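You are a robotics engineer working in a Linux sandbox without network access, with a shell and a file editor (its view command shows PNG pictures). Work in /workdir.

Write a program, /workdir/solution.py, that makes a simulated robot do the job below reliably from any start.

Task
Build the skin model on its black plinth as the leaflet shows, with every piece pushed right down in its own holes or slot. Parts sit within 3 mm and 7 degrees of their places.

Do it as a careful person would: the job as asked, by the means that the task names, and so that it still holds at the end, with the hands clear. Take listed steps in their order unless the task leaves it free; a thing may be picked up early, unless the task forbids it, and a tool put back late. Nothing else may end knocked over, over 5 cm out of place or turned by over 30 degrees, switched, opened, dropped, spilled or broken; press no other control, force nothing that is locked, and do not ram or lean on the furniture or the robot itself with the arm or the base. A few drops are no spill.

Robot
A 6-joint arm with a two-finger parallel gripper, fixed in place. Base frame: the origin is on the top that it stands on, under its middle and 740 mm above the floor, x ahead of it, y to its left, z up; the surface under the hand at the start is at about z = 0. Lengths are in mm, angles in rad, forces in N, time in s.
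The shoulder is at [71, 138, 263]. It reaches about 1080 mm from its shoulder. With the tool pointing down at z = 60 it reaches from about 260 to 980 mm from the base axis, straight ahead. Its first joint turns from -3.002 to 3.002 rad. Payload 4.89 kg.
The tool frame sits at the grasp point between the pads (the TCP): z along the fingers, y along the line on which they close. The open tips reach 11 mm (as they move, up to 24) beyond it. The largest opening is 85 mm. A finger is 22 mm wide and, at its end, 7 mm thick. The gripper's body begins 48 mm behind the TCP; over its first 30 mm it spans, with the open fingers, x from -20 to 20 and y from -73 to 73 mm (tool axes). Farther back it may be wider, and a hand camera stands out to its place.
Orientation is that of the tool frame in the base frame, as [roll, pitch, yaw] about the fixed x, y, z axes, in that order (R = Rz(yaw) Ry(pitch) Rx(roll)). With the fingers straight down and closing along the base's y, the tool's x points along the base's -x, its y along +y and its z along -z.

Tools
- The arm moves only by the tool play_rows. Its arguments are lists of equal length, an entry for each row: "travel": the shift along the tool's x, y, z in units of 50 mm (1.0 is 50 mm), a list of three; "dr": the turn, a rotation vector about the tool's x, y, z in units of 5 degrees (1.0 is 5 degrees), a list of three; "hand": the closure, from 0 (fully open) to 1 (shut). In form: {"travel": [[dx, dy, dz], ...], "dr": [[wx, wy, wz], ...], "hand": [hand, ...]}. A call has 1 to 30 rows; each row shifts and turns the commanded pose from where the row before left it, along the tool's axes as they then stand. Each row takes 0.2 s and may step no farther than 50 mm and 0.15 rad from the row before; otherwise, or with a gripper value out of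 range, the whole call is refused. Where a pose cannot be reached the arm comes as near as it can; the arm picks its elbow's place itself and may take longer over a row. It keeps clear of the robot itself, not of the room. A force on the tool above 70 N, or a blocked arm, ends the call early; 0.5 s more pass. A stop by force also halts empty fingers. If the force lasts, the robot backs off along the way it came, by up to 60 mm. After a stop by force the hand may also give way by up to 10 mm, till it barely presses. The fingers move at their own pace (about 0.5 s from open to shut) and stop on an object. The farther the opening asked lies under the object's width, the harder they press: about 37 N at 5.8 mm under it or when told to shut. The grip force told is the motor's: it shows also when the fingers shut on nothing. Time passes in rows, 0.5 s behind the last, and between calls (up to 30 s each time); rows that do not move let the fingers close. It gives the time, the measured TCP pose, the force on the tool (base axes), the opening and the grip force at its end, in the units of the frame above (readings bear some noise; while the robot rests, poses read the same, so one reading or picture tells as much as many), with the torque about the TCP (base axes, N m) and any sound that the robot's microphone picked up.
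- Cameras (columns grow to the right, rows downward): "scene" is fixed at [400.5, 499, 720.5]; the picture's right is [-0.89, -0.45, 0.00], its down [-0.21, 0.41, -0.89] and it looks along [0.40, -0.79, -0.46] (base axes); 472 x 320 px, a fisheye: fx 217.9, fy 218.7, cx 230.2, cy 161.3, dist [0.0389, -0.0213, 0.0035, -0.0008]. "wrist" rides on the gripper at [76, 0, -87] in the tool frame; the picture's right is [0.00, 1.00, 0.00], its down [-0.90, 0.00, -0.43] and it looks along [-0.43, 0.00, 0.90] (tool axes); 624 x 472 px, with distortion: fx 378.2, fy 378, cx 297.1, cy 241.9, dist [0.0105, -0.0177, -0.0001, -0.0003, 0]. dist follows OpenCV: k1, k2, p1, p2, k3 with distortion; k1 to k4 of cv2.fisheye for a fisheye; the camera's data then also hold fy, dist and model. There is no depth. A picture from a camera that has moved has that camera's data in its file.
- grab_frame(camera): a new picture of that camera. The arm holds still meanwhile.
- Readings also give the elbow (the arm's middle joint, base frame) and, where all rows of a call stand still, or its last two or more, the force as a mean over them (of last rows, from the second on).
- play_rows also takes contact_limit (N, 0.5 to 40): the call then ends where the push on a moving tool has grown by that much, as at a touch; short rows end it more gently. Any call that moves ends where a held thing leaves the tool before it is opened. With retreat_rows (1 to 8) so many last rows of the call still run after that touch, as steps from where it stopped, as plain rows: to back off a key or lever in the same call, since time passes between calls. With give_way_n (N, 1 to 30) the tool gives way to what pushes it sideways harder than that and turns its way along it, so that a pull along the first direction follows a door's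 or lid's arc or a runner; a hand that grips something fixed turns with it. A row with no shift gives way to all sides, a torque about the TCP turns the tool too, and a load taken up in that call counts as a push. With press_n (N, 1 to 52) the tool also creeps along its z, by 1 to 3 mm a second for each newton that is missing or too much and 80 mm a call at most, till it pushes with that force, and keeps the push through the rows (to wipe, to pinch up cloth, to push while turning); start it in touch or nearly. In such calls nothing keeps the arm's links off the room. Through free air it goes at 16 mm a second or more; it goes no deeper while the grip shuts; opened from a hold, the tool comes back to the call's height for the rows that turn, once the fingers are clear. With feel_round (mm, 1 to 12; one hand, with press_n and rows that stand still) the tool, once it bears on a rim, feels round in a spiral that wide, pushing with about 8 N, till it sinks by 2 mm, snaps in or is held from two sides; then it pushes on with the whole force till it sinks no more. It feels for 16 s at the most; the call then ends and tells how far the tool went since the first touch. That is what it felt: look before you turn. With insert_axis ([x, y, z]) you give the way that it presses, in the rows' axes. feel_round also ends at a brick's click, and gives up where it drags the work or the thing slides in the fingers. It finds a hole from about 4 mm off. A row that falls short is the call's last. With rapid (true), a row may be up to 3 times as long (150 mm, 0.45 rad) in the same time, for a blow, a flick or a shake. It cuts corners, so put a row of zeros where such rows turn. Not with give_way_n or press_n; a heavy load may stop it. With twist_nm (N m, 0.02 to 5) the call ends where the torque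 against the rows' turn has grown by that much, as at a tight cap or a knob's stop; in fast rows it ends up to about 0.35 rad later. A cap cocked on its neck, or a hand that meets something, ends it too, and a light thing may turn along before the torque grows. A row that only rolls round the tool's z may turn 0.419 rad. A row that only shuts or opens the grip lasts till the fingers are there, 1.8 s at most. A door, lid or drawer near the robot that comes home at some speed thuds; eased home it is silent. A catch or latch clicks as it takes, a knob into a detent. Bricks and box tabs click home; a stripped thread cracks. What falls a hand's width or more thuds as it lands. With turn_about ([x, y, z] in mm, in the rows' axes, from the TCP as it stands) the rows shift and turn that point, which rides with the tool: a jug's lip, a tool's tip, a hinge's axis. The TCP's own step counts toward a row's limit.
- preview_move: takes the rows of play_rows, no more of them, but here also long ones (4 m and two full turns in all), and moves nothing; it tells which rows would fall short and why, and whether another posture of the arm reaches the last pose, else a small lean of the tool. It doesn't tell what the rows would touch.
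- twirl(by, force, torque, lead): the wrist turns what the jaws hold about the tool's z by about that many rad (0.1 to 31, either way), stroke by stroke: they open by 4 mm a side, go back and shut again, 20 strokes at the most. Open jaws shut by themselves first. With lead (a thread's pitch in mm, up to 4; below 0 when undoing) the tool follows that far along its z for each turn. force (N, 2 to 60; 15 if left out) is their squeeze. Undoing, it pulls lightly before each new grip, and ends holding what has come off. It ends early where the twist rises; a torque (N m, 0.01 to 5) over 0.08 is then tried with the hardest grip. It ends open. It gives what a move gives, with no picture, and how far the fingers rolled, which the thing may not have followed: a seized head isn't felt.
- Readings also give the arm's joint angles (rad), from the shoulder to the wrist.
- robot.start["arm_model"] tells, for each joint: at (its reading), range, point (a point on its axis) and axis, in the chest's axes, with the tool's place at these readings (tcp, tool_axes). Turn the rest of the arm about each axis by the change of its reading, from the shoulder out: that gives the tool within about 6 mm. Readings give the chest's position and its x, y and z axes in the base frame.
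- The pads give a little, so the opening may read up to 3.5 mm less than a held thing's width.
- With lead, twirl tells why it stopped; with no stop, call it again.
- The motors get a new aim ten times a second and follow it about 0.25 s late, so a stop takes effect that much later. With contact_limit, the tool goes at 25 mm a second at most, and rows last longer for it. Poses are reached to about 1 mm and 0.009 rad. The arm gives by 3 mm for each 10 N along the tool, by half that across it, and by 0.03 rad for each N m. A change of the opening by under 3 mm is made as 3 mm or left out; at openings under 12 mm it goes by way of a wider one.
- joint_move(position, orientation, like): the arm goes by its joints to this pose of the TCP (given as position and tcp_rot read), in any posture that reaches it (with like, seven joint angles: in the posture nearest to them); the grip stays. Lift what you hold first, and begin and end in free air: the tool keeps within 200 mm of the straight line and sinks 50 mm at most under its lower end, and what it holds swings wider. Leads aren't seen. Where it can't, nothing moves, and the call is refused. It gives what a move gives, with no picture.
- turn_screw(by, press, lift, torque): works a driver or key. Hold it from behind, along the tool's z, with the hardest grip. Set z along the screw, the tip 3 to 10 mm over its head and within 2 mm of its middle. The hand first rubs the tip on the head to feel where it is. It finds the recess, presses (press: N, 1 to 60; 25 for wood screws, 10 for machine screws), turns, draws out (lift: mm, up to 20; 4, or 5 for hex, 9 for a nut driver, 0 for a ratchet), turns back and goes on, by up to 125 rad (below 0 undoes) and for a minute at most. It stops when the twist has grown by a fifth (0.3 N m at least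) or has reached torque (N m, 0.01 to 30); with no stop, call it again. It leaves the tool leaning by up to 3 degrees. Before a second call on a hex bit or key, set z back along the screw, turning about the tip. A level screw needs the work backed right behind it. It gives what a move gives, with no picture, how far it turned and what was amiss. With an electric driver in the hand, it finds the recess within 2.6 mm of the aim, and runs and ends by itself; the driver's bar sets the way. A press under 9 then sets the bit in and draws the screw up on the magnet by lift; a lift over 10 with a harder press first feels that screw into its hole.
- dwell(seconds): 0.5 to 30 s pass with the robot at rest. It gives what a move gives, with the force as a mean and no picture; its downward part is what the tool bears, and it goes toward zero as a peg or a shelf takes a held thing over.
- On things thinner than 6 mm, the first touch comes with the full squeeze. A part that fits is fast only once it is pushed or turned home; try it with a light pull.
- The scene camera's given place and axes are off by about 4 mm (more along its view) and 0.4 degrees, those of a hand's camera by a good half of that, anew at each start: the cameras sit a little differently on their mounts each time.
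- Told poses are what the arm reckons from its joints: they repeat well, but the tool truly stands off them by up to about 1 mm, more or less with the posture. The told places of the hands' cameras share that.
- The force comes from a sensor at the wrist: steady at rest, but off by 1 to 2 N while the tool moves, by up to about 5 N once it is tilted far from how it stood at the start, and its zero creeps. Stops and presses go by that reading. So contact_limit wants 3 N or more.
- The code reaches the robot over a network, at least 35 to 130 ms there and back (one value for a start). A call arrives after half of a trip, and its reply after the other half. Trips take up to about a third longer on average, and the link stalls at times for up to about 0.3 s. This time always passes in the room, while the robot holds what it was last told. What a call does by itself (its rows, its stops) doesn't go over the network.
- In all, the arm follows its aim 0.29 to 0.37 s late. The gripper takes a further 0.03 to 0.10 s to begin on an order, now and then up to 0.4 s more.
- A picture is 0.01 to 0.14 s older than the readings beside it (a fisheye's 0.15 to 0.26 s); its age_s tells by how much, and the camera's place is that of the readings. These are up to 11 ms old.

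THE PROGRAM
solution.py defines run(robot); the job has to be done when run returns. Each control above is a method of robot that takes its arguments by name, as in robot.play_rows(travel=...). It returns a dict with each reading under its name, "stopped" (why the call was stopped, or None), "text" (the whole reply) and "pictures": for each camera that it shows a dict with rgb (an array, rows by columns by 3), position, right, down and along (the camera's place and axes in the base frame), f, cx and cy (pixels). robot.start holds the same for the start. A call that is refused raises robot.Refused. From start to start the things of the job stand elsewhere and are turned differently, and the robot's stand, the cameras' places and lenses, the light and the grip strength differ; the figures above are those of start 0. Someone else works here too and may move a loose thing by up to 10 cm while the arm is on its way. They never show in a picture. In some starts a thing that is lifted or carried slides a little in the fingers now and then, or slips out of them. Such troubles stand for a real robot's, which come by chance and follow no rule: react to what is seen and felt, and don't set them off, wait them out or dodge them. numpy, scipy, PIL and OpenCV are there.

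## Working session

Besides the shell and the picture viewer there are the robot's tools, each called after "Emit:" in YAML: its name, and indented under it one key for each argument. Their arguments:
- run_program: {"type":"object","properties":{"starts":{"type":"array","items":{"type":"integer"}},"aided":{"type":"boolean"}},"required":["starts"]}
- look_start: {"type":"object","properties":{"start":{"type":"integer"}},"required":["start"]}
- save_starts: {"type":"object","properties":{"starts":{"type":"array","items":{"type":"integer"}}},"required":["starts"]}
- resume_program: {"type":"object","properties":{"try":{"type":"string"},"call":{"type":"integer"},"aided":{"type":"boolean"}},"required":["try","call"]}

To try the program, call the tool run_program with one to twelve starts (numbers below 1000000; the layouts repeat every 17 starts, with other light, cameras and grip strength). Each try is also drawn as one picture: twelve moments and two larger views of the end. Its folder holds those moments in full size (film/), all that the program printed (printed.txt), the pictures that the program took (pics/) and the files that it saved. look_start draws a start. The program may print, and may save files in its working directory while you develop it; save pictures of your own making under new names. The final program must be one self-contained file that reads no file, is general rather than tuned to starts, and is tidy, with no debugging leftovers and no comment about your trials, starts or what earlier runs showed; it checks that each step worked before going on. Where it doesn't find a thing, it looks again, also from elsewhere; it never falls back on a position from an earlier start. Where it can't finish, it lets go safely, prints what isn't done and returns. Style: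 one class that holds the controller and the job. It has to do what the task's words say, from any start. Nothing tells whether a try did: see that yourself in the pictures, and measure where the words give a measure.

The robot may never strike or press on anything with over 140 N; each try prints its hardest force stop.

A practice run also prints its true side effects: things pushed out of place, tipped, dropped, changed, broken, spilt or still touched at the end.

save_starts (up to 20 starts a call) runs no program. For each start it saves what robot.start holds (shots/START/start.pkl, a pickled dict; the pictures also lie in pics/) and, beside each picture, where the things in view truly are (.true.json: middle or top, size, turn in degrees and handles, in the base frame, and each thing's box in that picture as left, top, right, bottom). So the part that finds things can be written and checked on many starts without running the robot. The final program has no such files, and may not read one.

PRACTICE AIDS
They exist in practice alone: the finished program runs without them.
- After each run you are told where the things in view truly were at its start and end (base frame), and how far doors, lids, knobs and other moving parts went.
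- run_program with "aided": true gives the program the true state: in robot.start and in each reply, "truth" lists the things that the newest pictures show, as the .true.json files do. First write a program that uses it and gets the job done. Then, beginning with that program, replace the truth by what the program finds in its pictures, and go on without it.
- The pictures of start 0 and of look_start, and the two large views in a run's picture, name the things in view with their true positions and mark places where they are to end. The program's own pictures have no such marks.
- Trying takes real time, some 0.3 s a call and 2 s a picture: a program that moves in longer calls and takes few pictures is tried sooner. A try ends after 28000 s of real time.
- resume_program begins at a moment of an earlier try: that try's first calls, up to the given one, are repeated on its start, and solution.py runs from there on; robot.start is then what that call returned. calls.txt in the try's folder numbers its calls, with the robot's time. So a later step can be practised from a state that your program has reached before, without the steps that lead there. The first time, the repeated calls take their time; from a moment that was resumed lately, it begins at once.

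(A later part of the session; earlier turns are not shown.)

```bash
cd /workdir && cat src/a_geometry.py src/b_shapes.py
```

```text
"""Builds the skin model on its plinth, step by step as its leaflet shows.

Every thing has a shape model that is fitted to the wrist camera's pictures. Grasps and paths are
planned round these shapes. Lengths are in mm, forces in N; a pose is a 4 x 4 matrix in the base frame.
"""
from functools import lru_cache, partial
from itertools import product
from types import SimpleNamespace as Record

import cv2
import numpy as np
from scipy.spatial.transform import Rotation

X, Y, Z = np.eye(3)
DOWN = np.diag([-1.0, 1.0, -1.0])


# ---------------------------------------------------------------- poses

def turn(axis, degrees):
    return Rotation.from_rotvec(np.radians(degrees) * np.asarray(axis, float)).as_matrix()


def pose(position=(0, 0, 0), axes=np.eye(3)):
    result = np.eye(4)
    result[:3, :3], result[:3, 3] = axes, position
    return result


def flat(x, y, z=0.0, yaw=0.0):
    return pose((x, y, z), turn(Z, yaw))


def moved(frame, shift):
    result = frame.copy()
    result[..., :3, 3] += shift
    return result


def carry(frame, points):
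    """Points given in a frame, or in a stack of frames, expressed in the parent frame."""
    points = np.asarray(points, float)
    origin = frame[..., :3, 3] if points.ndim == 1 else frame[..., None, :3, 3]
    return points @ np.swapaxes(frame[..., :3, :3], -1, -2) + origin


def inverse(frame):
    return np.linalg.inv(frame)


def twist(start, end):
    """Rotation vector, in base axes, that takes the first pose's axes to the second's."""
    return Rotation.from_matrix(end[:3, :3] @ start[:3, :3].T).as_rotvec()


def stepped(frame, shift, rotation, pivot):
    axes = Rotation.from_rotvec(rotation).as_matrix()
    return pose(axes @ (frame[:3, 3] - pivot) + pivot + shift, axes @ frame[:3, :3])


def paced(path, step):
    """Poses at even steps along a path of poses, its first left out."""
    moves = [(b[:3, 3] - a[:3, 3], twist(a, b)) for a, b in zip(path, path[1:])]
    lengths = np.array([max(np.linalg.norm(shift) / step, np.linalg.norm(rotation) / 0.14, 1e-6)
                        for shift, rotation in moves])
    ends, poses = np.cumsum(lengths), []
    for along in np.linspace(0, ends[-1], int(np.ceil(ends[-1] - 1e-3)) + 1)[1:]:
        k = min(np.searchsorted(ends, along), len(moves) - 1)
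        share = 1 - (ends[k] - along) / lengths[k]
        poses.append(stepped(path[k], share * moves[k][0], share * moves[k][1], path[k][:3, 3]))
    return poses


def unit(vectors):
    return vectors / np.maximum(np.linalg.norm(vectors, axis=-1, keepdims=True), 1e-9)


def angle_between(a, b):
    return np.degrees(np.arccos(np.clip(np.sum(unit(a) * unit(b), axis=-1), -1, 1)))


def heading(frame):
    return np.degrees(np.arctan2(frame[1, 0], frame[0, 0]))


def level(frame):
    return flat(*frame[:3, 3], heading(frame))


# ---------------------------------------------------------------- shapes
# A shape has solids (for clearance), outlines (convex point sets whose edges are sought in pictures),
# probes (colour samples that pick it out on the table) and, if it is handled, grips.

def box(x, y, low, high, length, width, axes=np.eye(3)):
    half = np.array([length, width, high - low]) / 2
    return Record(frame=pose((x, y, (low + high) / 2), axes), half=half, round=False)


def rod(x, y, low, high, radius, axes=np.eye(3)):
    solid = box(x, y, low, high, 2 * radius, 2 * radius, axes)
    solid.round = True
    return solid


def corners(solid):
    return carry(solid.frame, np.array(list(product((-1, 1), repeat=3))) * solid.half)


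def skin(solid, spacing=14.0):
    """Points spread over a solid's surface."""
    grid = np.array(list(product(*(np.linspace(-1, 1, int(2 * h / spacing) + 3) for h in solid.half))))
    grid = grid[np.abs(grid).max(1) == 1]
    if solid.round:
        grid[:, :2] /= np.maximum(np.linalg.norm(grid[:, :2], axis=1, keepdims=True), 1)
    return carry(solid.frame, grid * solid.half)


def lathe(profile, x=0.0, y=0.0, count=24):
    angles = np.linspace(0, 2 * np.pi, count, endpoint=False)
    return np.array([(x + radius * np.cos(a), y + radius * np.sin(a), z) for radius, z in profile for a in angles])


def patch(x, y, z, length, width, across=2, along=2):
    return np.array([(x + a, y + b, z) for a in np.linspace(-length, length, along) / 2
                     for b in np.linspace(-width, width, across) / 2])


def border(z, length, width, count=6):
    points = patch(0, 0, z, length, width, count, count)
    return points[np.abs(points[:, :2] / (length / 2, width / 2)).max(1) > 0.999]


def outline(points, colour, joined=False, face=False, weight=1.0):
    """Joined outlines make up one silhouette; a face is seen only from above."""
    return Record(points=points, colour=colour, joined=joined, face=face, weight=weight)


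def grip(frame, width, contact, foci, tilts, depths, shifts=(0,), cost=0.0):
    """Fingers close along a frame's y, on contact points (x, z), with their tips round one of the foci (x, z)."""
    return Record(frame=frame, width=width, contact=np.insert(np.array(contact, float), 1, 0, axis=1),
                  ways=list(product(foci, tilts, depths, shifts)), cost=cost)


def shape(kind, solids, outlines, probes, grips=(), symmetry=1, colour=None, entry=0.0):
    points = np.vstack([skin(solid) for solid in solids])
    return Record(kind=kind, small=kind in ("plug", "vessel", "hair", "tab"), solids=solids, outlines=outlines,
                  probes=probes, grips=grips, symmetry=symmetry, colour=colour, entry=entry, points=points,
                  middle=(points.min(0) + points.max(0)) / 2, size=np.ptp(points, axis=0))


def layer(colour, length, height, holes, entry):
    outlines = [outline(patch(0, 0, height, length, 56, 2, 6), "any", face=True, weight=0.5)]
    outlines += [outline(lathe([(radius, height)], x, y), "shade", face=True) for x, y, radius in holes]
    probes = [("hole", np.array([(x, y, height) for x, y, _ in holes]), 0.6),
              (colour, patch(0, 0, height, length - 16, 36, 3, 7), 0.4),
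              (colour, border(height, length + 24, 80), -0.2)]
    contact = list(product(np.arange(-70, 41, 2), np.arange(1, height, 2)))
    balance = (holes[0][0] + holes[1][0]) / 4
    grips = [grip(flat(0, 0, 0, yaw), 56, [(sign * x, z) for x, z in contact], [(sign * (balance + offset), height)],
                  range(-60, 61, 10), (5, 8, 11, 16, 22), cost=(offset / 20) ** 2)
             for yaw, sign in ((0, 1), (180, -1)) for offset in (0, -10, 10, 20, 32)]
    return shape("layer", [box(0, 0, 0, height, length, 56)], outlines, probes, grips, 1, colour, entry)


def blob_probes(colour, ring):
    return [(colour, lathe([(4, 0)], count=6), 1.0), (colour, lathe([(ring, 0)], count=12), -0.8)]


def plug(colour, profile):
    """A round piece on a single peg."""
    top, radius = profile[-1][1], max(r for r, _ in profile)
    waist = [z for r, z in profile if r == radius]
    outlines = [outline(lathe(profile), colour, True), outline(lathe([(2.9, 0), (3.8, 1), (3.8, 12)]), colour, True)]
    spine = np.arange(waist[0], waist[-1] + 0.1, 0.5)
    foci = [(0, z) for z in np.linspace(waist[0] + 2, waist[-1] - 2, 2 if top < 30 else 3)]
    grips = [grip(pose(), 2 * radius, [(0, z) for z in spine], foci, range(-180, 180, 15), (2, 5, 8, 12), (-6, 0, 6))]
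    return shape("plug", [rod(0, 0, 12, top, radius), rod(0, 0, 0, 12, 3.8)], outlines, blob_probes(colour, 32),
                 grips, 24, colour, 12.0)


def vessel(colour):
    lying = turn(X, 90)
    rail = box(0, 0, 12, 16, 10, 44)
    outlines = [outline(carry(pose((0, 0, 21.5), lying), lathe([(7.5, -27), (7.5, 27)])), colour, True),
                outline(corners(rail), colour, True)]
    outlines += [outline(lathe([(2, 0), (2.5, 1), (2.5, 12)], 0, y), colour, True) for y in (-14, 14)]
    solids = [rod(0, 0, -5.5, 48.5, 7.5, lying), rail, rod(0, -14, 0, 12, 2.6), rod(0, 14, 0, 12, 2.6)]
    grips = [grip(pose(), 54, lathe([(6, 0)])[:, :2] + (0, 21.5), [(0, 21.5)], range(-180, 180, 10), (-2, 1, 4, 7),
                  (-5, 0, 5)),
             grip(flat(0, 0, 0, 90), 15, [(x, 21.5) for x in range(-26, 27)], [(x, 21.5) for x in (-10, 0, 10)],
                  range(-45, 46, 15), (3, 6), cost=4.0)]
    return shape("vessel", solids, outlines, blob_probes(colour, 45), grips, 2, colour, 12.0)


def hair():
    outlines = [outline(lathe([(3.5, 4), (3.5, 86), (2.6, 96), (0.8, 106)]), "hair", True),
                outline(lathe([(2.5, 0), (4.2, 3), (4.2, 6), (3.5, 9)]), "hair", True)]
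    grips = [grip(pose(), 7, [(0, z) for z in range(56, 87)], [(0, 76)], range(-90, 91, 15), (2, 6, 11, 16), (-6, 0, 6))]
    return shape("hair", [rod(0, 0, 0, 106, 3.6)], outlines, blob_probes("hair", 70), grips, 24, "hair", 54.0)


def tab(colour):
    solids = [box(0, 0, 15, 36, 46, 6), box(0, 0, 0, 15, 16, 6)]
    grips = [grip(flat(0, 0, 0, 90), 46, list(product((-2, 2), range(16, 36))), [(0, 27)], range(-90, 91, 10), (-3, 0, 3, 6, 9),
                  (-5, 0, 5)),
             grip(pose(), 6, list(product(range(-22, 23, 2), range(16, 36, 2))), [(0, 27)], range(-60, 61, 15), (2, 8),
                  cost=2.0)]
    return shape("tab", solids, [outline(corners(solid), colour, True) for solid in solids],
                 blob_probes(colour, 40), grips, 2, colour, 12.0)


PLINTH_TOP, SLOT_TOP, POST_TOP = 18.0, 30.0, 99.0
SLOTS, SLOT_ROW = (-78.0, 12.0, 90.0), -45.0
POSTS, POST_ROW = (-113.0, -41.0), 35.0


def plinth():
    slab = box(0, 0, 0, PLINTH_TOP, 280, 125)
    solids = [slab] + [rod(x, POST_ROW, PLINTH_TOP, POST_TOP, 3.8) for x in POSTS]
    solids += [box(x, SLOT_ROW, PLINTH_TOP, SLOT_TOP, 26, 16) for x in SLOTS]
    outlines = [outline(corners(box(0, 0, -2, PLINTH_TOP - 1.5, 279, 124.2)), "shade", weight=0.4)]
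    for x in SLOTS:
        outlines += [outline(patch(x, SLOT_ROW, SLOT_TOP, 25.8, 16), "light", face=True),
                     outline(patch(x, SLOT_ROW, SLOT_TOP, 17, 6.9), "shade", face=True)]
    probes = [("grey", patch(0, 10, 12, 260, 85, 4, 8), 0.4), ("grey", patch(0, -45, 12, 260, 24, 2, 4), 0.2),
              ("grey", border(12, 305, 150), -0.4), ("glint", np.array([(x, SLOT_ROW, SLOT_TOP) for x in SLOTS]), 0.4)]
    return shape("plinth", solids, outlines, probes)


def tray_solids(length, width):
    solids = [box(0, 0, 0, 4, length, width)]
    solids += [box(0, side * (width / 2 - 2), 0, 14, length, 4) for side in (-1, 1)]
    return solids + [box(side * (length / 2 - 2), 0, 0, 14, 4, width) for side in (-1, 1)]


def tray_outline(length, width, colour):
    rim = [lathe([(10, 2), (10, 13)], x, y, 12) for x, y, _ in patch(0, 0, 0, length - 21, width - 21)]
    return outline(np.vstack(rim), colour)


HAIR_RACK, TAB_RACK = [(x, 75, 4) for x in (-70, -35, 0)], [(x, 32, 4) for x in (-70, -5, 60)]


def parts_tray():
    racks = [box(0, -15, 4, 18, 180, 36), box(58.5, -72, 4, 18.5, 75, 56), box(-35, 75, 4, 36, 110, 30)]
    solids = tray_solids(220, 220) + racks + [box(x, y, 4, 15, 27, 16.5) for x, y, _ in TAB_RACK]
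    outlines = [tray_outline(220, 220, "teal")] + [outline(corners(rack), "grey") for rack in racks]
    probes = [("teal", patch(-45, -70, 10, 90, 50, 3, 4), 0.4), ("teal", patch(65, 78, 10, 60, 36, 2, 3), 0.3),
              ("teal", border(10, 208, 208), 0.3), ("teal", border(10, 250, 250), -0.4),
              ("teal", np.vstack([patch(0, -15, 18, 160, 16, 2, 5), patch(58, -72, 18, 50, 36)]), -0.4)]
    return shape("tray", solids, outlines, probes)


def layer_tray():
    probes = [("grey", border(10, 268, 238, 9), 1.0), ("grey", border(10, 304, 274, 9), -1.0)]
    return shape("tray", tray_solids(280, 250), [tray_outline(280, 250, "grey")], probes)


def leaflet():
    board = box(0, -19.5, -20, 285, 420, 4, turn(X, -29.7))
    solids = [board, box(0, 10, 0, 4, 420, 175)]
    solids += [box(x, y, 0, top, 4, 40) for x in (-126, 126) for y, top in ((-20, 130), (20, 160), (65, 120))]
    probes = [("white", carry(board.frame, patch(0, 0, h, 390, 0, 1, 9)), 0.25) for h in (-138, -50, 50, 138)]
    probes += [("white", patch(0, -115, 0, 390, 0, 1, 9), -0.4)]
    probes += [("white", carry(board.frame, patch(0, 0, h, 460, 0, 1, 2)), -0.2) for h in (-138, 0, 138)]
    grips = [grip(board.frame @ flat(0, 0, 0, yaw), 4, list(product(range(-99, 100, 3), range(110, 152, 3))),
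                  [(x, 152.5) for x in (0, -40, 40, -80, 80)], (0, -20, 20), (22,)) for yaw in (0, 180)]
    return shape("leaflet", solids, [outline(corners(board), "white")], probes, grips)


def catalogue():
    """The shape of each thing, by name."""
    def holes(middle, *rows):
        return [(x - middle, y, radius) for xs, y, radius in rows for x in xs]

    posts, hairs = (POSTS, 14, 4.2), ((-105, -78, -51), -13, 4.6)
    shapes = {
        "leaflet": leaflet(), "plinth": plinth(), "parts tray": parts_tray(), "layer tray": layer_tray(),
        "fat layer": layer("yellow", 250, 30, holes(0, posts, ((75, 108), 14, 3.1), ((75, 108), -14, 3.1)), 81.0),
        "dermis layer": layer("pink", 175, 40, holes(-37.5, posts, hairs, ((-7, 35), -13, 4.1), ((14,), 11, 4.1)), 51.0),
        "epidermis layer": layer("beige", 95, 14, holes(-77.5, posts, hairs, ((-77,), 14, 4.1)), 11.0),
        "artery": vessel("red"), "vein": vessel("blue"),
        "nerve ending": plug("green", [(8.4, 12), (8.4, 34), (7.3, 36.6), (5, 38.4), (1, 39)]),
        "oil gland": plug("orange", [(6, 12), (8.2, 14.5), (8.2, 33.3), (6.5, 35.8), (3, 36)]),
        "sweat gland": plug("purple", [(8.1, 12.5), (8.1, 33.2), (6, 36), (2.5, 38)]),
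        "mole": plug("brown", [(8.5, 12), (8.5, 20.5), (7.3, 23), (4, 24.6), (1, 25)]),
        "epidermis tab": tab("beige"), "dermis tab": tab("pink"), "fat tab": tab("yellow")}
    return shapes | dict.fromkeys(STEPS[5], hair())


# The leaflet's steps. Each piece has a carrier, and the place of its foot in the carrier's frame.
STEPS = [
    {"fat layer": ("plinth", (0, POST_ROW - 14, PLINTH_TOP))},
    {"dermis layer": ("plinth", (-37.5, POST_ROW - 14, PLINTH_TOP + 30))},
    {"epidermis layer": ("plinth", (-77.5, POST_ROW - 14, PLINTH_TOP + 70))},
    {"artery": ("fat layer", (75, 0, 18)), "vein": ("fat layer", (108, 0, 18))},
    {"mole": ("epidermis layer", (0.5, 14, 2)), "oil gland": ("dermis layer", (30.5, -13, 28)),
     "nerve ending": ("dermis layer", (51.5, 11, 28)), "sweat gland": ("dermis layer", (72.5, -13, 28))},
    {"first hair": ("epidermis layer", (-27.5, -13, -40)), "second hair": ("epidermis layer", (-0.5, -13, -40)),
     "third hair": ("epidermis layer", (26.5, -13, -40))},
    {name: ("plinth", (x, SLOT_ROW, PLINTH_TOP)) for name, x in zip(("epidermis tab", "dermis tab", "fat tab"), SLOTS)}]
SEATS = {name: seat for step in STEPS for name, seat in step.items()}


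def solids_at(form, frame):
    return [Record(frame=frame @ solid.frame, half=solid.half, round=solid.round) for solid in form.solids]


def clearance(points, radii, solids, limit=30.0):
    """Distance, up to limit, from each sphere to the nearest solid."""
    cloud = points.reshape(-1, 3).astype(np.float32)
    reach = limit + np.max(radii)
    distance = np.full(len(cloud), reach, np.float32)
    low, high = cloud.min(0) - reach, cloud.max(0) + reach
    for solid in solids:
        centre, axes = solid.frame[:3, 3].astype(np.float32), solid.frame[:3, :3].astype(np.float32)
        extent = np.abs(axes) @ solid.half
        if np.any(centre + extent < low) or np.any(centre - extent > high):
            continue
        x, y, z = np.abs(axes.T @ (cloud - centre).T)
        half = solid.half.astype(np.float32)
        excess = [np.hypot(x, y) - half[0], z - half[2]] if solid.round else [x - half[0], y - half[1], z - half[2]]
        outside = np.sqrt(sum(np.maximum(e, 0) ** 2 for e in excess))
        distance = np.minimum(distance, outside + np.minimum(np.maximum.reduce(excess), 0))
    return np.minimum(distance.reshape(points.shape[:-1]) - radii, limit)


def in_sight(eyes, points, solids):
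    """Whether the line from each point to its eye passes all solids, taken as boxes."""
    eyes, points = np.broadcast_arrays(eyes, points)
    if not solids or not points.size:
        return np.ones(points.shape[:-1], bool)
    frames, half = inverse(np.array([s.frame for s in solids])), np.array([s.half for s in solids])[:, None]
    start = carry(frames, points.reshape(-1, 3))
    way = carry(frames, eyes.reshape(-1, 3)) - start
    way = np.where(np.abs(way) < 1e-6, 1e-6, way)
    a, b = (-half - start) / way, (half - start) / way
    enter, leave = np.minimum(a, b).max(-1), np.maximum(a, b).min(-1)
    return ~np.any((enter < leave) & (leave > 0.01) & (enter < 1), 0).reshape(points.shape[:-1])
```

```bash
cd /workdir && cat src/c_arm.py
```

```text
# ---------------------------------------------------------------- the arm

ROOT = np.array([60.0, 0.0, 263.0])
SIDE, UPPER, FORE, WRIST, HAND = 135.0, 425.0, 392.0, 100.0, 242.0
JOINT_LOW = np.array([-2.9, -1.5, 0.22, -1.05, 0.35, -2.98])
JOINT_HIGH = np.array([2.9, 1.85, 2.75, 4.65, 2.8, 2.98])
OPEN = 85.0
CAMERA_PLACE = np.array([76.0, 0.0, -87.0])
SHOULDER = rod(0, 105, -105, 105, 60, turn(X, 90))


def joints_for(tools):
    """Joint angles (elbow up) for a stack of tool poses, and whether each is reached."""
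    x, z = tools[..., :3, 0], tools[..., :3, 2]
    centre = tools[..., :3, 3] - HAND * z - ROOT
    radius = np.maximum(np.hypot(centre[..., 0], centre[..., 1]), SIDE)
    base = np.arctan2(centre[..., 1], centre[..., 0]) - np.arcsin(SIDE / radius)
    out = np.stack([np.cos(base), np.sin(base), 0 * base], -1)
    side = np.cross(Z, out)
    back = unit(np.cross(side, z))
    wrist = centre + WRIST * back
    ahead, up = np.sum(wrist * out, -1), wrist[..., 2]
    elbow = np.arccos(np.clip((ahead ** 2 + up ** 2 - UPPER ** 2 - FORE ** 2) / (2 * UPPER * FORE), -1, 1))
    shoulder = np.arctan2(ahead, up) - np.arctan2(FORE * np.sin(elbow), UPPER + FORE * np.cos(elbow))
    pitch = shoulder + elbow - np.arctan2(back[..., 2], -np.sum(back * out, -1))
    lean = np.arccos(np.clip(np.sum(side * z, -1), -1, 1))
    roll = np.arctan2(np.sum(np.cross(back, x) * z, -1), np.sum(back * x, -1))
    joints = np.stack([base, shoulder, elbow, (pitch + 1.35) % (2 * np.pi) - 1.35, lean, roll], -1)
    return joints, np.all((joints > JOINT_LOW) & (joints < JOINT_HIGH), -1) & (radius > SIDE + 60)


def arm_at(joints):
    """Tool poses, and spheres (centres, radii) round the links, for a stack of joint angles."""
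    base, shoulder, elbow, pitch, lean, roll = (joints[:, k, None] for k in range(6))
    out = np.cos(base) * X + np.sin(base) * Y
    side = np.cross(Z, out)
    bend = ROOT + UPPER * (np.sin(shoulder) * out + np.cos(shoulder) * Z)
    wrist = bend + FORE * (np.sin(shoulder + elbow) * out + np.cos(shoulder + elbow) * Z)
    back = -np.cos(shoulder + elbow - pitch) * out + np.sin(shoulder + elbow - pitch) * Z
    centre = wrist + SIDE * side - WRIST * back
    z = np.cos(lean) * side + np.sin(lean) * np.cross(back, side)
    x = np.cos(roll) * back + np.sin(roll) * np.cross(z, back)
    tools = np.tile(np.eye(4), (len(joints), 1, 1))
    tools[:, :3] = np.stack([x, np.cross(z, x), z, centre + HAND * z], -1)
    links = [(ROOT + (bend - ROOT) / 5 + SIDE * side, bend + SIDE * side, 10, 52),
             (bend - 10 * side, bend + 160 * side, 4, 62), (bend, wrist, 10, 46),
             (wrist - 25 * side, wrist + 100 * side, 4, 45), (centre + 125 * back, centre, 4, 45),
             (centre - 25 * z, centre + 115 * z, 6, 42)]
    centres = np.stack([a + (b - a) * k / (count - 1) for a, b, count, _ in links for k in range(count)], 1)
    return tools, centres, np.array([radius for _, _, count, radius in links for _ in range(count)], float)


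def tip_reach(gap):
    """How far the finger tips stand beyond the TCP at an opening."""
    return np.sqrt(57.15 ** 2 - (gap / 2 - 6) ** 2) - 32.3


@lru_cache(64)
def hand_spheres(gap):
    """Spheres (centres, radii) in the tool frame round the fingers, their links, the body and the camera."""
    pad, tip = gap / 2, tip_reach(gap)
    finger = [(x, pad + y, tip - z, 1) for x in (-10, -5, 0, 5, 10) for y in (1, 6) for z in (1, 5)]
    finger += [(x, pad + 3.5, tip - z, 3.5) for x in (-7.5, 7.5) for z in range(9, 38, 5)]
    finger += [(x, pad + 6, tip - z, 6) for x in (-3.5, 3.5) for z in range(14, 40, 6)]
    knee = np.array([pad + 24.5, tip - 50])
    knuckle = np.array([55 + 9 * gap / OPEN, -65 - 20 * (gap / OPEN) ** 2])
    hinge = np.array([pad + 7.5, tip - 44])
    for a, b, count, half_width, radius in ((hinge, knee, 3, 7, 7.5), (knee, knuckle, 6, 7, 9),
                                           (hinge, np.array([13, -77]), 4, 12, 7.5)):
        finger += [(x, *(a + (b - a) * k / (count - 1)), radius)
                   for k in range(count) for x in (-half_width, half_width)]
    finger += [(0, 12, -68, 21), (0, 32, -82, 21)]
    body = [(0, 0, -122, 41), (-45, 10, -92, 19), (-45, -10, -92, 19), (-45, 0, -110, 21),
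            (48, 0, -116, 12), (80, 8, -99, 21), (80, -8, -99, 21)]
    spheres = np.vstack([finger, np.array(finger) * (1, -1, 1, 1), body])
    return spheres[:, :3], spheres[:, 3]


def hand_outline(gap):
    """Convex blocks, in the tool frame, that cover the fingers as the wrist camera sees them."""
    pad, tip = gap / 2, tip_reach(gap)
    profiles = [(10, [(pad, tip - 1), (pad + 6, tip - 1), (pad + 12, tip - 10), (pad + 12, tip - 45), (pad, tip - 45)]),
                (15, [(pad + 1, tip - 38), (pad + 30, tip - 42), (75, -75), (pad + 1, -75)])]
    return [np.array([(x, sign * y, z) for x in (-half, half) for y, z in profile])
            for half, profile in profiles for sign in (1, -1)]
```

```bash
cd /workdir && cat src/d_vision.py
```

```text
# ---------------------------------------------------------------- pictures

# Hue (degrees), saturation and value ranges of the materials.
COLOURS = {
    "red": ((-9, 10), (0.5, 2), (0.25, 2)), "blue": ((207, 252), (0.4, 2), (0.1, 2)),
    "green": ((85, 145), (0.35, 2), (0.08, 2)), "purple": ((248, 300), (0.33, 2), (0.1, 2)),
    "orange": ((16, 44), (0.66, 2), (0.35, 2)), "brown": ((0, 27), (0.33, 2), (0.05, 0.68)),
    "hair": ((0, 32), (0.4, 2), (0.04, 0.48)), "teal": ((170, 198), (0.35, 2), (0.15, 2)),
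    "yellow": ((46, 68), (0.26, 2), (0.3, 2)), "pink": ((-35, 9), (0.08, 0.65), (0.35, 2)),
    "beige": ((17, 52), (0.07, 0.62), (0.33, 2)),
    "white": ((-360, 360), (-1, 0.2), (0.45, 2)), "grey": ((-360, 360), (-1, 0.27), (-1, 0.72))}
GLARING = {"beige": ((25, 72), (0, 0.22), (0.88, 2)), "pink": ((-75, 12), (0, 0.2), (0.88, 2))}


def make_view(picture, tool, gap, mount):
    """A wrist picture with its camera; mount corrects the camera's told place."""
    rgb = cv2.GaussianBlur(np.asarray(picture["rgb"], np.float32) / 255, (0, 0), 0.7)
    axes = Rotation.from_matrix(np.array([picture[key] for key in ("right", "down", "along")]).T).as_matrix()
    told = pose(picture["position"], axes)
    return Record(rgb=rgb, told=told, camera=told @ mount, tool=tool, gap=gap, maps={}, load=[],
                  focal=np.array([picture["f"], picture["fy"]]), centre=np.array([picture["cx"], picture["cy"]]),
                  radial=np.array(picture["dist"], float)[:2])


def project(view, points):
    """Pixels of points in the base frame; those behind or far beside the camera land outside the picture."""
    local = (points - view.camera[:3, 3]) @ view.camera[:3, :3]
    plane = local[..., :2] / np.maximum(local[..., 2:], 1.0)
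    square = np.minimum(np.sum(plane ** 2, -1, keepdims=True), 1.5)
    return view.centre + view.focal * plane * (1 + view.radial[0] * square + view.radial[1] * square ** 2)


def sample(image, pixels):
    pixels = np.clip(pixels, -9, 9999).astype(np.float32)
    return cv2.remap(image, pixels[..., 0], pixels[..., 1], cv2.INTER_LINEAR)


def membership(hsv, ranges):
    middle = sum(ranges[0]) / 2
    channels = ((hsv[..., 0] - middle + 180) % 360 - 180 + middle, hsv[..., 1], hsv[..., 2])
    return np.prod([np.clip(np.minimum(channel - low, high - channel) / soft + 0.5, 0, 1)
                    for channel, (low, high), soft in zip(channels, ranges, (8, 0.12, 0.06))], 0)


def colour_map(view, colour):
    """How much each pixel looks like a material, from 0 to 1."""
    if colour not in view.maps:
        red = view.rgb[..., 0]
        if colour in ("light", "shade"):
            result = red if colour == "light" else 1 - red
        elif colour in ("hole", "glint"):
            kind = cv2.MORPH_BLACKHAT if colour == "hole" else cv2.MORPH_TOPHAT
            spots = np.clip(cv2.morphologyEx(red, kind, np.ones((19, 19))) / 0.4, 0, 1)
            result = cv2.dilate(spots, np.ones((5, 5)))
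        else:
            hsv = cv2.cvtColor(view.rgb, cv2.COLOR_RGB2HSV)
            result = np.max([membership(hsv, table[colour]) for table in (COLOURS, GLARING) if colour in table], 0)
        view.maps[colour] = np.ascontiguousarray(result, np.float32)
    return view.maps[colour]


def blank_out(mask, view, points, margin):
    hull = cv2.convexHull(np.clip(project(view, points), -9999, 9999).astype(np.int32))
    cv2.fillConvexPoly(mask, hull, 0)
    cv2.polylines(mask, [hull], True, 0, 2 * margin + 1)


def open_map(view):
    """1 where the picture shows the room, 0 on the fingers and at its edge."""
    if "open" not in view.maps:
        mask = np.zeros(view.rgb.shape[:2], np.float32)
        mask[5:-5, 5:-5] = 1
        for block in hand_outline(view.gap):
            blank_out(mask, view, carry(view.tool, block), 10 if np.allclose(view.camera, view.told) else 3)
        view.maps["open"] = mask
    return view.maps["open"]


def edge_points(view, form, frame, blockers):
    """Points on the shape's visible outlines, with their outward picture normals and outline numbers."""
    eye, found, hulls = view.camera[:3, 3], [], {}
    for number, part in enumerate(form.outlines):
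        points = carry(frame, part.points)
        depth = (points - eye) @ view.camera[:3, 2]
        if depth.max() < 30 or (part.face and unit(eye - points[0]) @ frame[:3, 2] < 0.25):
            continue
        points = points[depth > 10]
        pixels = project(view, points)
        ring = cv2.convexHull(pixels.astype(np.float32), clockwise=False, returnPoints=False).ravel()
        if len(ring) < 3:
            continue
        following = np.roll(ring, -1)
        sides = pixels[following] - pixels[ring]
        lengths = np.maximum(np.linalg.norm(sides, axis=1), 1e-6)
        normals = sides[:, ::-1] * (1, -1) / lengths[:, None]
        ends = np.cumsum(lengths)
        count = int(np.clip(ends[-1] / 3, 10, 90) * np.clip(ends[-1] / 900, 1, 8))
        along = (np.arange(count) + 0.5) * ends[-1] / count
        side = np.searchsorted(ends, along)
        share = (1 - (ends[side] - along) / lengths[side])[:, None]
        near, far = (1 - share) / depth[depth > 10][ring[side], None], share / depth[depth > 10][following[side], None]
        found.append(((points[ring[side]] * near + points[following[side]] * far) / (near + far), normals[side],
                      np.full(count, number)))
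        if part.joined:
            hulls[number] = (normals, np.sum(normals * pixels[ring], 1))
    if not found:
        return np.zeros((0, 3)), np.zeros((0, 2)), np.zeros(0, int)
    points, normals, numbers = (np.concatenate(column) for column in zip(*found))
    pixels = project(view, points)
    keep = sample(open_map(view), pixels[None])[0] > 0.99
    for number, (planes, offsets) in hulls.items():
        keep &= (numbers == number) | ((pixels @ planes.T - offsets).max(1) > 1.5)
    keep[keep] = in_sight(eye, points[keep], blockers + view.load)
    return points[keep], normals[keep], numbers[keep]


def edge_offsets(view, form, pixels, normals, numbers, reach):
    """How far along each normal the shape's edge lies in the picture, and whether one was found."""
    steps = np.arange(-reach - 2.5, reach + 2.6, 0.5)
    tracks = pixels[:, None] + normals[:, None] * steps[:, None]
    profile = sample(view.rgb, tracks)
    slope = np.linalg.norm(profile[:, 2:] - profile[:, :-2], axis=-1)
    member = np.zeros(tracks.shape[:2], np.float32)
    colours = np.array([part.colour for part in form.outlines])[numbers]
    for colour in set(colours) - {"any"}:
        member[colours == colour] = sample(colour_map(view, colour), tracks[colours == colour])
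    if form.kind in ("plug", "vessel", "hair"):
        member = np.maximum(member, np.clip(1.1 - 5 * profile.max(-1), 0, 0.5))
    contrast = (member[:, :-10] + member[:, 2:-8] - member[:, 8:-2] - member[:, 10:]) / 2
    contrast[colours == "any"] = np.linalg.norm(profile[:, 2:-8] - profile[:, 8:-2], axis=-1)[colours == "any"]
    middle = slope[:, 4:-4]
    peak = (middle >= slope[:, 3:-5]) & (middle >= slope[:, 5:-3]) & (middle > 0.02) & (contrast > 0.12)
    peak &= sample(open_map(view), tracks[:, 5:-5]) > 0.99
    score = peak * np.sqrt(middle) * contrast / (1 + (steps[5:-5] / reach) ** 2)
    rows, best = np.arange(len(pixels)), score.argmax(1)
    before, at, after = (slope[rows, best + 4 + k] for k in (-1, 0, 1))
    fine = 0.25 * (after - before) / np.maximum(2 * at - before - after, 1e-6)
    return steps[best + 5] + np.clip(fine, -0.3, 0.3), score.max(1) > 0


def edge_equations(view, form, frame, blockers, reach):
    """Weighted rows for a small move of the shape and of the camera, and counts of matched and visible edge."""
    points, normals, numbers = edge_points(view, form, frame, blockers)
    if len(points) < 6:
        return np.zeros((0, 6)), np.zeros((0, 6)), np.zeros(0), 0.0, 0.0
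    offsets, found = edge_offsets(view, form, project(view, points), normals, numbers, reach)
    local = (points - view.camera[:3, 3]) @ view.camera[:3, :3]
    pull = np.c_[normals, -np.sum(normals * local[:, :2], 1) / local[:, 2]] * view.focal[0] / local[:, 2:]
    world = pull @ view.camera[:3, :3].T
    by_shape = np.c_[world, np.cross(points - carry(frame, form.middle), world)]
    by_camera = -np.c_[pull, np.cross(local, pull)]
    weight = np.array([part.weight for part in form.outlines])[numbers]
    root = np.sqrt(found * weight / (1 + (offsets / (0.3 * reach)) ** 2) / (0.25 + len(points) / 150))
    matched = np.sum(found / (1 + (offsets / np.hypot(1.2, 0.5 * view.focal[0] / local[:, 2])) ** 4))
    return by_shape * root[:, None], by_camera * root[:, None], offsets * root, matched, float(len(points))


def prior_equations(form, frame, expected, spread, axes):
    """Rows that hold a pose near the expected one; spread is in mm and degrees, along and about axes."""
    rows = np.kron(np.eye(2), axes.T) / np.r_[spread[:3], np.radians(spread[3:])][:, None]
    return rows, rows @ np.r_[carry(expected, form.middle) - carry(frame, form.middle), twist(frame, expected)]


def fit(form, frame, views, blockers, spread, reaches=(8, 5, 3, 2, 2), axes=np.eye(3), expected=None):
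    """Fits a shape's pose to the pictures. Gives the pose, the share of its edge that matches, and how much is seen."""
    expected = frame if expected is None else expected
    for reach in reaches:
        rows, values = prior_equations(form, frame, expected, spread, axes)
        edges = [edge_equations(view, form, frame, blockers, reach) for view in views]
        rows, values = np.vstack([rows] + [e[0] for e in edges]), np.concatenate([values] + [e[2] for e in edges])
        step = np.linalg.solve(rows.T @ rows, rows.T @ values)
        frame = stepped(frame, step[:3], step[3:], carry(frame, form.middle))
    seen = sum(e[4] for e in edges)
    return Record(pose=frame, match=sum(e[3] for e in edges) / max(seen, 1), seen=seen,
                  matches=[e[3] / max(e[4], 1) for e in edges], counts=[e[4] for e in edges])


def table_map(views, colour, grid, covers):
    """Mean colour membership, over the views that show them, of a grid of points."""
    total, count = np.zeros(grid.shape[:2], np.float32), np.zeros(grid.shape[:2], np.float32)
    for view in views:
        mask = open_map(view).copy()
        for points in covers:
            if np.min((points - view.camera[:3, 3]) @ view.camera[:3, 2]) > -100:
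                blank_out(mask, view, points, 4)
        pixels = project(view, grid)
        shown = sample(mask, pixels)
        total += shown * sample(colour_map(view, colour), pixels)
        count += shown
    return total / np.maximum(count, 0.8)


def spot(form, views, centre, radius, covers, floors, count):
    """Best places (score, pose) for a shape's probes on the table within a square round centre."""
    cell = 2.5 if form.small else 4.0
    pad = int(max(np.linalg.norm(points[:, :2], axis=1).max() for _, points, _ in form.probes) / cell) + 2
    size = 2 * int(radius / cell) + 1
    ticks = (np.arange(size + 2 * pad) - size // 2 - pad) * cell
    grid = np.stack(np.meshgrid(centre[0] + ticks, centre[1] + ticks, [0.0], indexing="ij"), -1)[:, :, 0]
    options = list(product(floors, [0] if form.small else range(0, 360, 5)))
    maps, best, choice = {}, np.full((size, size), -9, np.float32), np.zeros((size, size), int)
    for number, (z, yaw) in enumerate(options):
        score = np.zeros_like(best)
        for colour, points, weight in form.probes:
            key = (colour, z + points[0, 2])
            if key not in maps:
                maps[key] = table_map(views, colour, grid + key[1] * Z, covers)
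            cells = np.rint((points @ turn(Z, yaw).T)[:, :2] / cell).astype(int) + pad
            score += sum(maps[key][i:i + size, j:j + size] for i, j in cells) * np.float32(weight / len(points))
        choice[score > best] = number
        best = np.maximum(best, score)
    places = []
    for _ in range(count):
        i, j = np.unravel_index(best.argmax(), best.shape)
        z, yaw = options[choice[i, j]]
        places.append((float(best[i, j]), flat(*grid[i + pad, j + pad, :2], z, yaw)))
        cv2.circle(best, (int(j), int(i)), int(35 / cell), -9, -1)
    return places


def blob_middle(form, views, middle, covers):
    """The middle of the volume near a point that has the shape's colour in the pictures."""
    reach = form.size.max() / 2 + 8
    ticks = np.linspace(-reach, reach, 27)
    ball = np.stack(np.meshgrid(ticks, ticks, ticks), -1).reshape(27, -1, 3)
    for _ in range(3):
        share = table_map(views, form.colour, middle + ball, covers)
        share *= (np.linalg.norm(ball, axis=-1) < reach) & (ball[..., 2] + middle[2] > 0)
        weights = np.maximum(share - 0.72 * share.max(), 1e-9)
        middle = middle + np.tensordot(weights, ball, 2) / weights.sum()
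    return middle


RESTS = {"plug": (0, 90, 180), "vessel": (0, 81), "hair": (90,), "tab": (90,), "layer": (0,)}


def resting_axes(form):
    """Ways in which a small piece may stand, lean or lie."""
    if form.kind == "vessel":
        return [turn(Z, yaw) @ turn(Y, tilt) for tilt in (0, 35, -35, 81, -81, 120, -120) for yaw in range(0, 180, 30)]
    tilts = {"plug": (35, 90, 140), "hair": (90, 70), "tab": (0, 90)}[form.kind]
    leaning = [turn(Z, yaw) @ turn(X, tilt) for tilt in tilts for yaw in range(0, 360, 15 if form.kind == "hair" else 30)]
    return leaning + [turn(X, tilt) for tilt in (0, 180) if form.kind == "plug"]
```

```bash
cd /workdir && cat src/e_planning.py
```

```text
# ---------------------------------------------------------------- planning
# A room holds the solids to keep clear of, the span that the base may turn in, the fingers' gap,
# and the points of the load in the tool frame.

TABLE = box(0, 0, -100, 0, 4000, 4000)
STAND = [box(0, -40, 66, 102, 310, 350), rod(0, 0, 0, 66, 125)]
COLUMN = rod(ROOT[0], ROOT[1], 100, 340, 80)
PLAY = 6.0
TRAVEL_HEIGHT = 150.0


def grasps_of(form):
    """Tool poses in a thing's own frame, with the width that each grips and its cost."""
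    tools, widths, costs = [], [], []
    for style in form.grips:
        centres, radii = hand_spheres(style.width + 1)
        for (x, z), tilt, depth, shift in style.ways:
            axes = turn(Y, tilt) @ DOWN
            tip = np.array([x, 0, z]) + axes @ (shift, 0, depth)
            local = (style.contact - tip) @ axes
            touched = local[(np.abs(local[:, 0]) <= 9.5) & (local[:, 2] <= -1.5) & (local[:, 2] >= -34)]
            firmness = np.sqrt(touched.var(0).sum()) if len(touched) > 3 else 0.0
            tool = style.frame @ pose(tip - tip_reach(style.width) * axes[:, 2], axes)
            if firmness > 1.1 and clearance(carry(tool, centres), radii, form.solids, 1.0).min() > 0:
                tools.append(tool)
                widths.append(style.width)
                costs.append(style.cost + 6 / firmness + (touched[:, 0].mean() / 8) ** 2)
    return Record(tools=np.array(tools), widths=np.array(widths, float), costs=np.array(costs))


def base_span(points, base):
    """The span round a base angle in which the shoulder's housing keeps clear of some points."""
    angles = np.linspace(JOINT_LOW[0], JOINT_HIGH[0], 291)
    local = (points - ROOT) @ Rotation.from_rotvec(angles[:, None] * Z).as_matrix()
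    blocked = angles[clearance(local, 0, [SHOULDER]).min(1) < 7]
    free = np.setdiff1d(angles, blocked)
    inside = free[np.abs(free - base).argmin()]
    low, high = blocked[blocked < inside].max(initial=-np.pi), blocked[blocked > inside].min(initial=np.pi)
    return min(low, base - 0.01), max(high, base + 0.01)


def margins(tools, room):
    """Free distance round the finger tips, the rest of the hand with its load, and the arm's links."""
    joints, reached = joints_for(tools)
    reached &= (joints[:, 0] > room.span[0]) & (joints[:, 0] < room.span[1])
    result = np.full((3, len(tools)), -np.inf)
    if reached.any():
        centres, radii = hand_spheres(room.gap)
        tips = centres[:, 2] > -22
        body, sizes = np.vstack([centres[~tips], room.load]), np.r_[radii[~tips], np.zeros(len(room.load))]
        tools, solids = tools[reached], room.solids + [COLUMN]
        result[:, reached] = [clearance(carry(tools, centres[tips]), radii[tips], solids, 16.0).min(-1),
                              clearance(carry(tools, body), sizes, solids, 20.0).min(-1),
                              clearance(*arm_at(joints[reached])[1:], room.solids, 30.0).min(-1)]
    return result


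def shortfall(margin, least, wanted):
    """A cost that is zero where there is the wanted margin, one at the least, and infinite below."""
    return np.where(margin < least, np.inf, (np.maximum(wanted - margin, 0) / (wanted - least)) ** 2)


def lean_cost(tools):
    lean = angle_between(tools[..., :3, 2], -Z)
    return np.where(lean > 72, np.inf, (lean / 40) ** 2)


def strain(tools, room):
    """How awkward each tool pose is; infinite where it is out of reach or something is in the way."""
    joints = joints_for(tools)[0]
    tips, body, links = margins(tools, room)
    spare = np.minimum(joints - JOINT_LOW, JOINT_HIGH - joints).min(-1)
    spare = np.minimum(spare, 3 * np.minimum(joints[:, 0] - room.span[0], room.span[1] - joints[:, 0]))
    return (4 * shortfall(tips, 0.2, 3.5) + 4 * shortfall(body, 2, 14) + 4 * shortfall(links, 6, 30)
            + 2 * shortfall(spare, 0.04, 0.4))


def end_costs(tools, rises, room):
    """Cost of each tool pose as one end of a transfer, which the hand reaches and leaves vertically."""
    cost = lean_cost(tools) + (angle_between(tools[:, :3, :3] @ unit(CAMERA_PLACE - 30 * Z), Z) / 75) ** 4
    worst = np.zeros(len(tools))
    for rise in rises:
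        left = np.isfinite(cost + worst)
        worst[left] = np.maximum(worst[left], strain(moved(tools[left], rise * Z), room))
    return cost + worst


def plan_transfer(form, grasps, source, target, room, limit=np.inf):
    """The best grasp, as a tool pose in the thing's frame for each end, to take it from source to target."""
    spins = np.array([flat(0, 0, 0, 360 * k / form.symmetry) for k in range(form.symmetry)])
    spun = spins @ grasps.tools[:, None]
    ends = [(source @ spun, (0, 20, 60)), (target @ spun, (0, form.entry / 2, form.entry + 25))]
    bound = grasps.costs + sum(lean_cost(tools).min(1) for tools, _ in ends)
    best, batch = None, max(10, 240 // form.symmetry)
    for width in np.unique(grasps.widths):
        opened = Record(**vars(room) | {"gap": width + PLAY})
        order = [k for k in np.argsort(bound) if grasps.widths[k] == width]
        for first in range(0, len(order), batch):
            chosen, costs = np.array(order[first:first + batch]), []
            chosen = chosen[bound[chosen] < limit - 0.3]
            for tools, rises in ends:
                costs.append(end_costs(tools[chosen].reshape(-1, 4, 4), rises, opened).reshape(-1, form.symmetry))
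                possible = np.isfinite(costs[-1]).any(1)
                chosen, costs = chosen[possible], [cost[possible] for cost in costs]
            totals = grasps.costs[chosen] + costs[0].min(1) + costs[1].min(1)
            if totals.min(initial=np.inf) < limit:
                k, limit = totals.argmin(), totals.min()
                best = Record(cost=limit, width=width, pick=spun[chosen[k], costs[0][k].argmin()],
                              place=spun[chosen[k], costs[1][k].argmin()])
    return best


def lowest_point(tool, room):
    centres, radii = hand_spheres(room.gap)
    return min(np.min(carry(tool, centres)[:, 2] - radii), carry(tool, room.load)[:, 2].min(initial=np.inf))


def path_margin(path, room):
    """The least free distance along a path of tool poses."""
    tools = np.array(path)
    if np.abs(np.diff(joints_for(tools)[0], axis=0)).max(initial=0) > 0.5:
        return -np.inf
    return margins(tools, room).min()


def way_up(start, height, room):
    """Poses from start up to where the hand and its load are above a height, and by how much the way is too tight."""
    rise = height - lowest_point(start, room)
    if rise <= 0:
        return [start], 0.0
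    wanted = min(path_margin([start], room) - 1, 8.0)
    pulls = [pull * unit((ROOT - start[:3, 3]) * (1, 1, 0)) for pull in (0, 30, 70, 130, -50)]
    steps = [0 * X] + [turn(Z, yaw) @ X * size for size in (45, 100) for yaw in range(0, 360, 45)]
    best, most = [start], -np.inf
    for step, pull in product(steps, pulls):
        corners_passed = [start, moved(start, step), moved(start, step + pull + rise * Z)]
        margin = path_margin([start] + paced(corners_passed, 15), room)
        if margin > most + 0.5:
            best, most = corners_passed, margin
        if margin >= wanted:
            break
    return best, max(wanted - most, 0.0) if most > min(wanted, 1.5) - 1 else np.inf


def plan_route(start, goal, room):
    """Legs, each a list of poses, that lead up from start, across by the joints and down to goal."""
    best, least = None, np.inf
    for height in TRAVEL_HEIGHT + np.array([0, 50, 120, 220]):
        (up, tight_up), (down, tight_down) = way_up(start, height, room), way_up(goal, height, room)
        first, last = joints_for(np.array([up[-1], down[-1]]))[0]
        count = int(np.max(np.abs(last - first) / (0.025, 0.025, 0.03, 0.045, 0.045, 0.065))) + 2
        across = list(arm_at(np.linspace(first, last, count))[0])
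        margin = path_margin(across, room)
        sag = height - 30 - min(lowest_point(tool, room) for tool in across[::5])
        tight = tight_up + tight_down + max(15 - margin, 0) + max(sag, 0) / 20
        if margin > 2 and tight < least:
            best, least = [[tool] for tool in up[1:]] + [across] + [[tool] for tool in down[-2::-1]], tight
        if least == 0:
            break
    return best


def plan_views(points, distance, slant, current, earlier, blockers, room):
    """Tool poses, best first, from which the wrist camera sees the points, unlike the earlier tool poses."""
    target = points.mean(0)
    leans = [np.eye(3)] + [turn(turn(Z, yaw) @ X, lean) for lean in (18, 36) for yaw in range(0, 360, 45)]
    axes = np.array([lean @ turn(Z, yaw) @ DOWN for lean in leans for yaw in range(0, 360, 24)] * 4)
    ranges = np.repeat([1.0, 1.25, 1.6, 2.0], len(axes) // 4)
    sights = axes @ unit(np.array([-0.25, 0, 1]))
    eyes = target - sights * distance * ranges[:, None]
    tools = np.tile(np.eye(4), (len(axes), 1, 1))
    tools[:, :3, :3], tools[:, :3, 3] = axes, eyes - axes @ CAMERA_PLACE
    joints, usable = joints_for(tools)
    usable &= (tools[:, 2, 3] > 135) & (joints[:, 0] > room.span[0]) & (joints[:, 0] < room.span[1])
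    tools, joints, sights, eyes, ranges = (a[usable] for a in (tools, joints, sights, eyes, ranges))
    cost = 4 * (ranges - 1) + ((angle_between(sights, -Z) - slant) / 20) ** 2
    cost += np.abs(joints - joints_for(current[None])[0]) @ (0.4, 0.4, 0.4, 0.4, 0.4, 0.25)
    for tool in earlier:
        cost += 4 * np.exp(-(angle_between(sights, target - carry(tool, CAMERA_PLACE)) / 32) ** 2)
        cost += np.exp(-(angle_between(tools[:, :3, 0], tool[:3, 0]) / 45) ** 2)
    cost += 8 * (1 - in_sight(eyes[:, None], points[None, ::len(points) // 12 + 1], blockers).mean(1))
    order = np.argsort(cost)[:200]
    cost = cost[order] + 2 * strain(tools[order], room)
    return [tools[order[k]] for k in np.argsort(cost)[:6] if np.isfinite(cost[k])]
```

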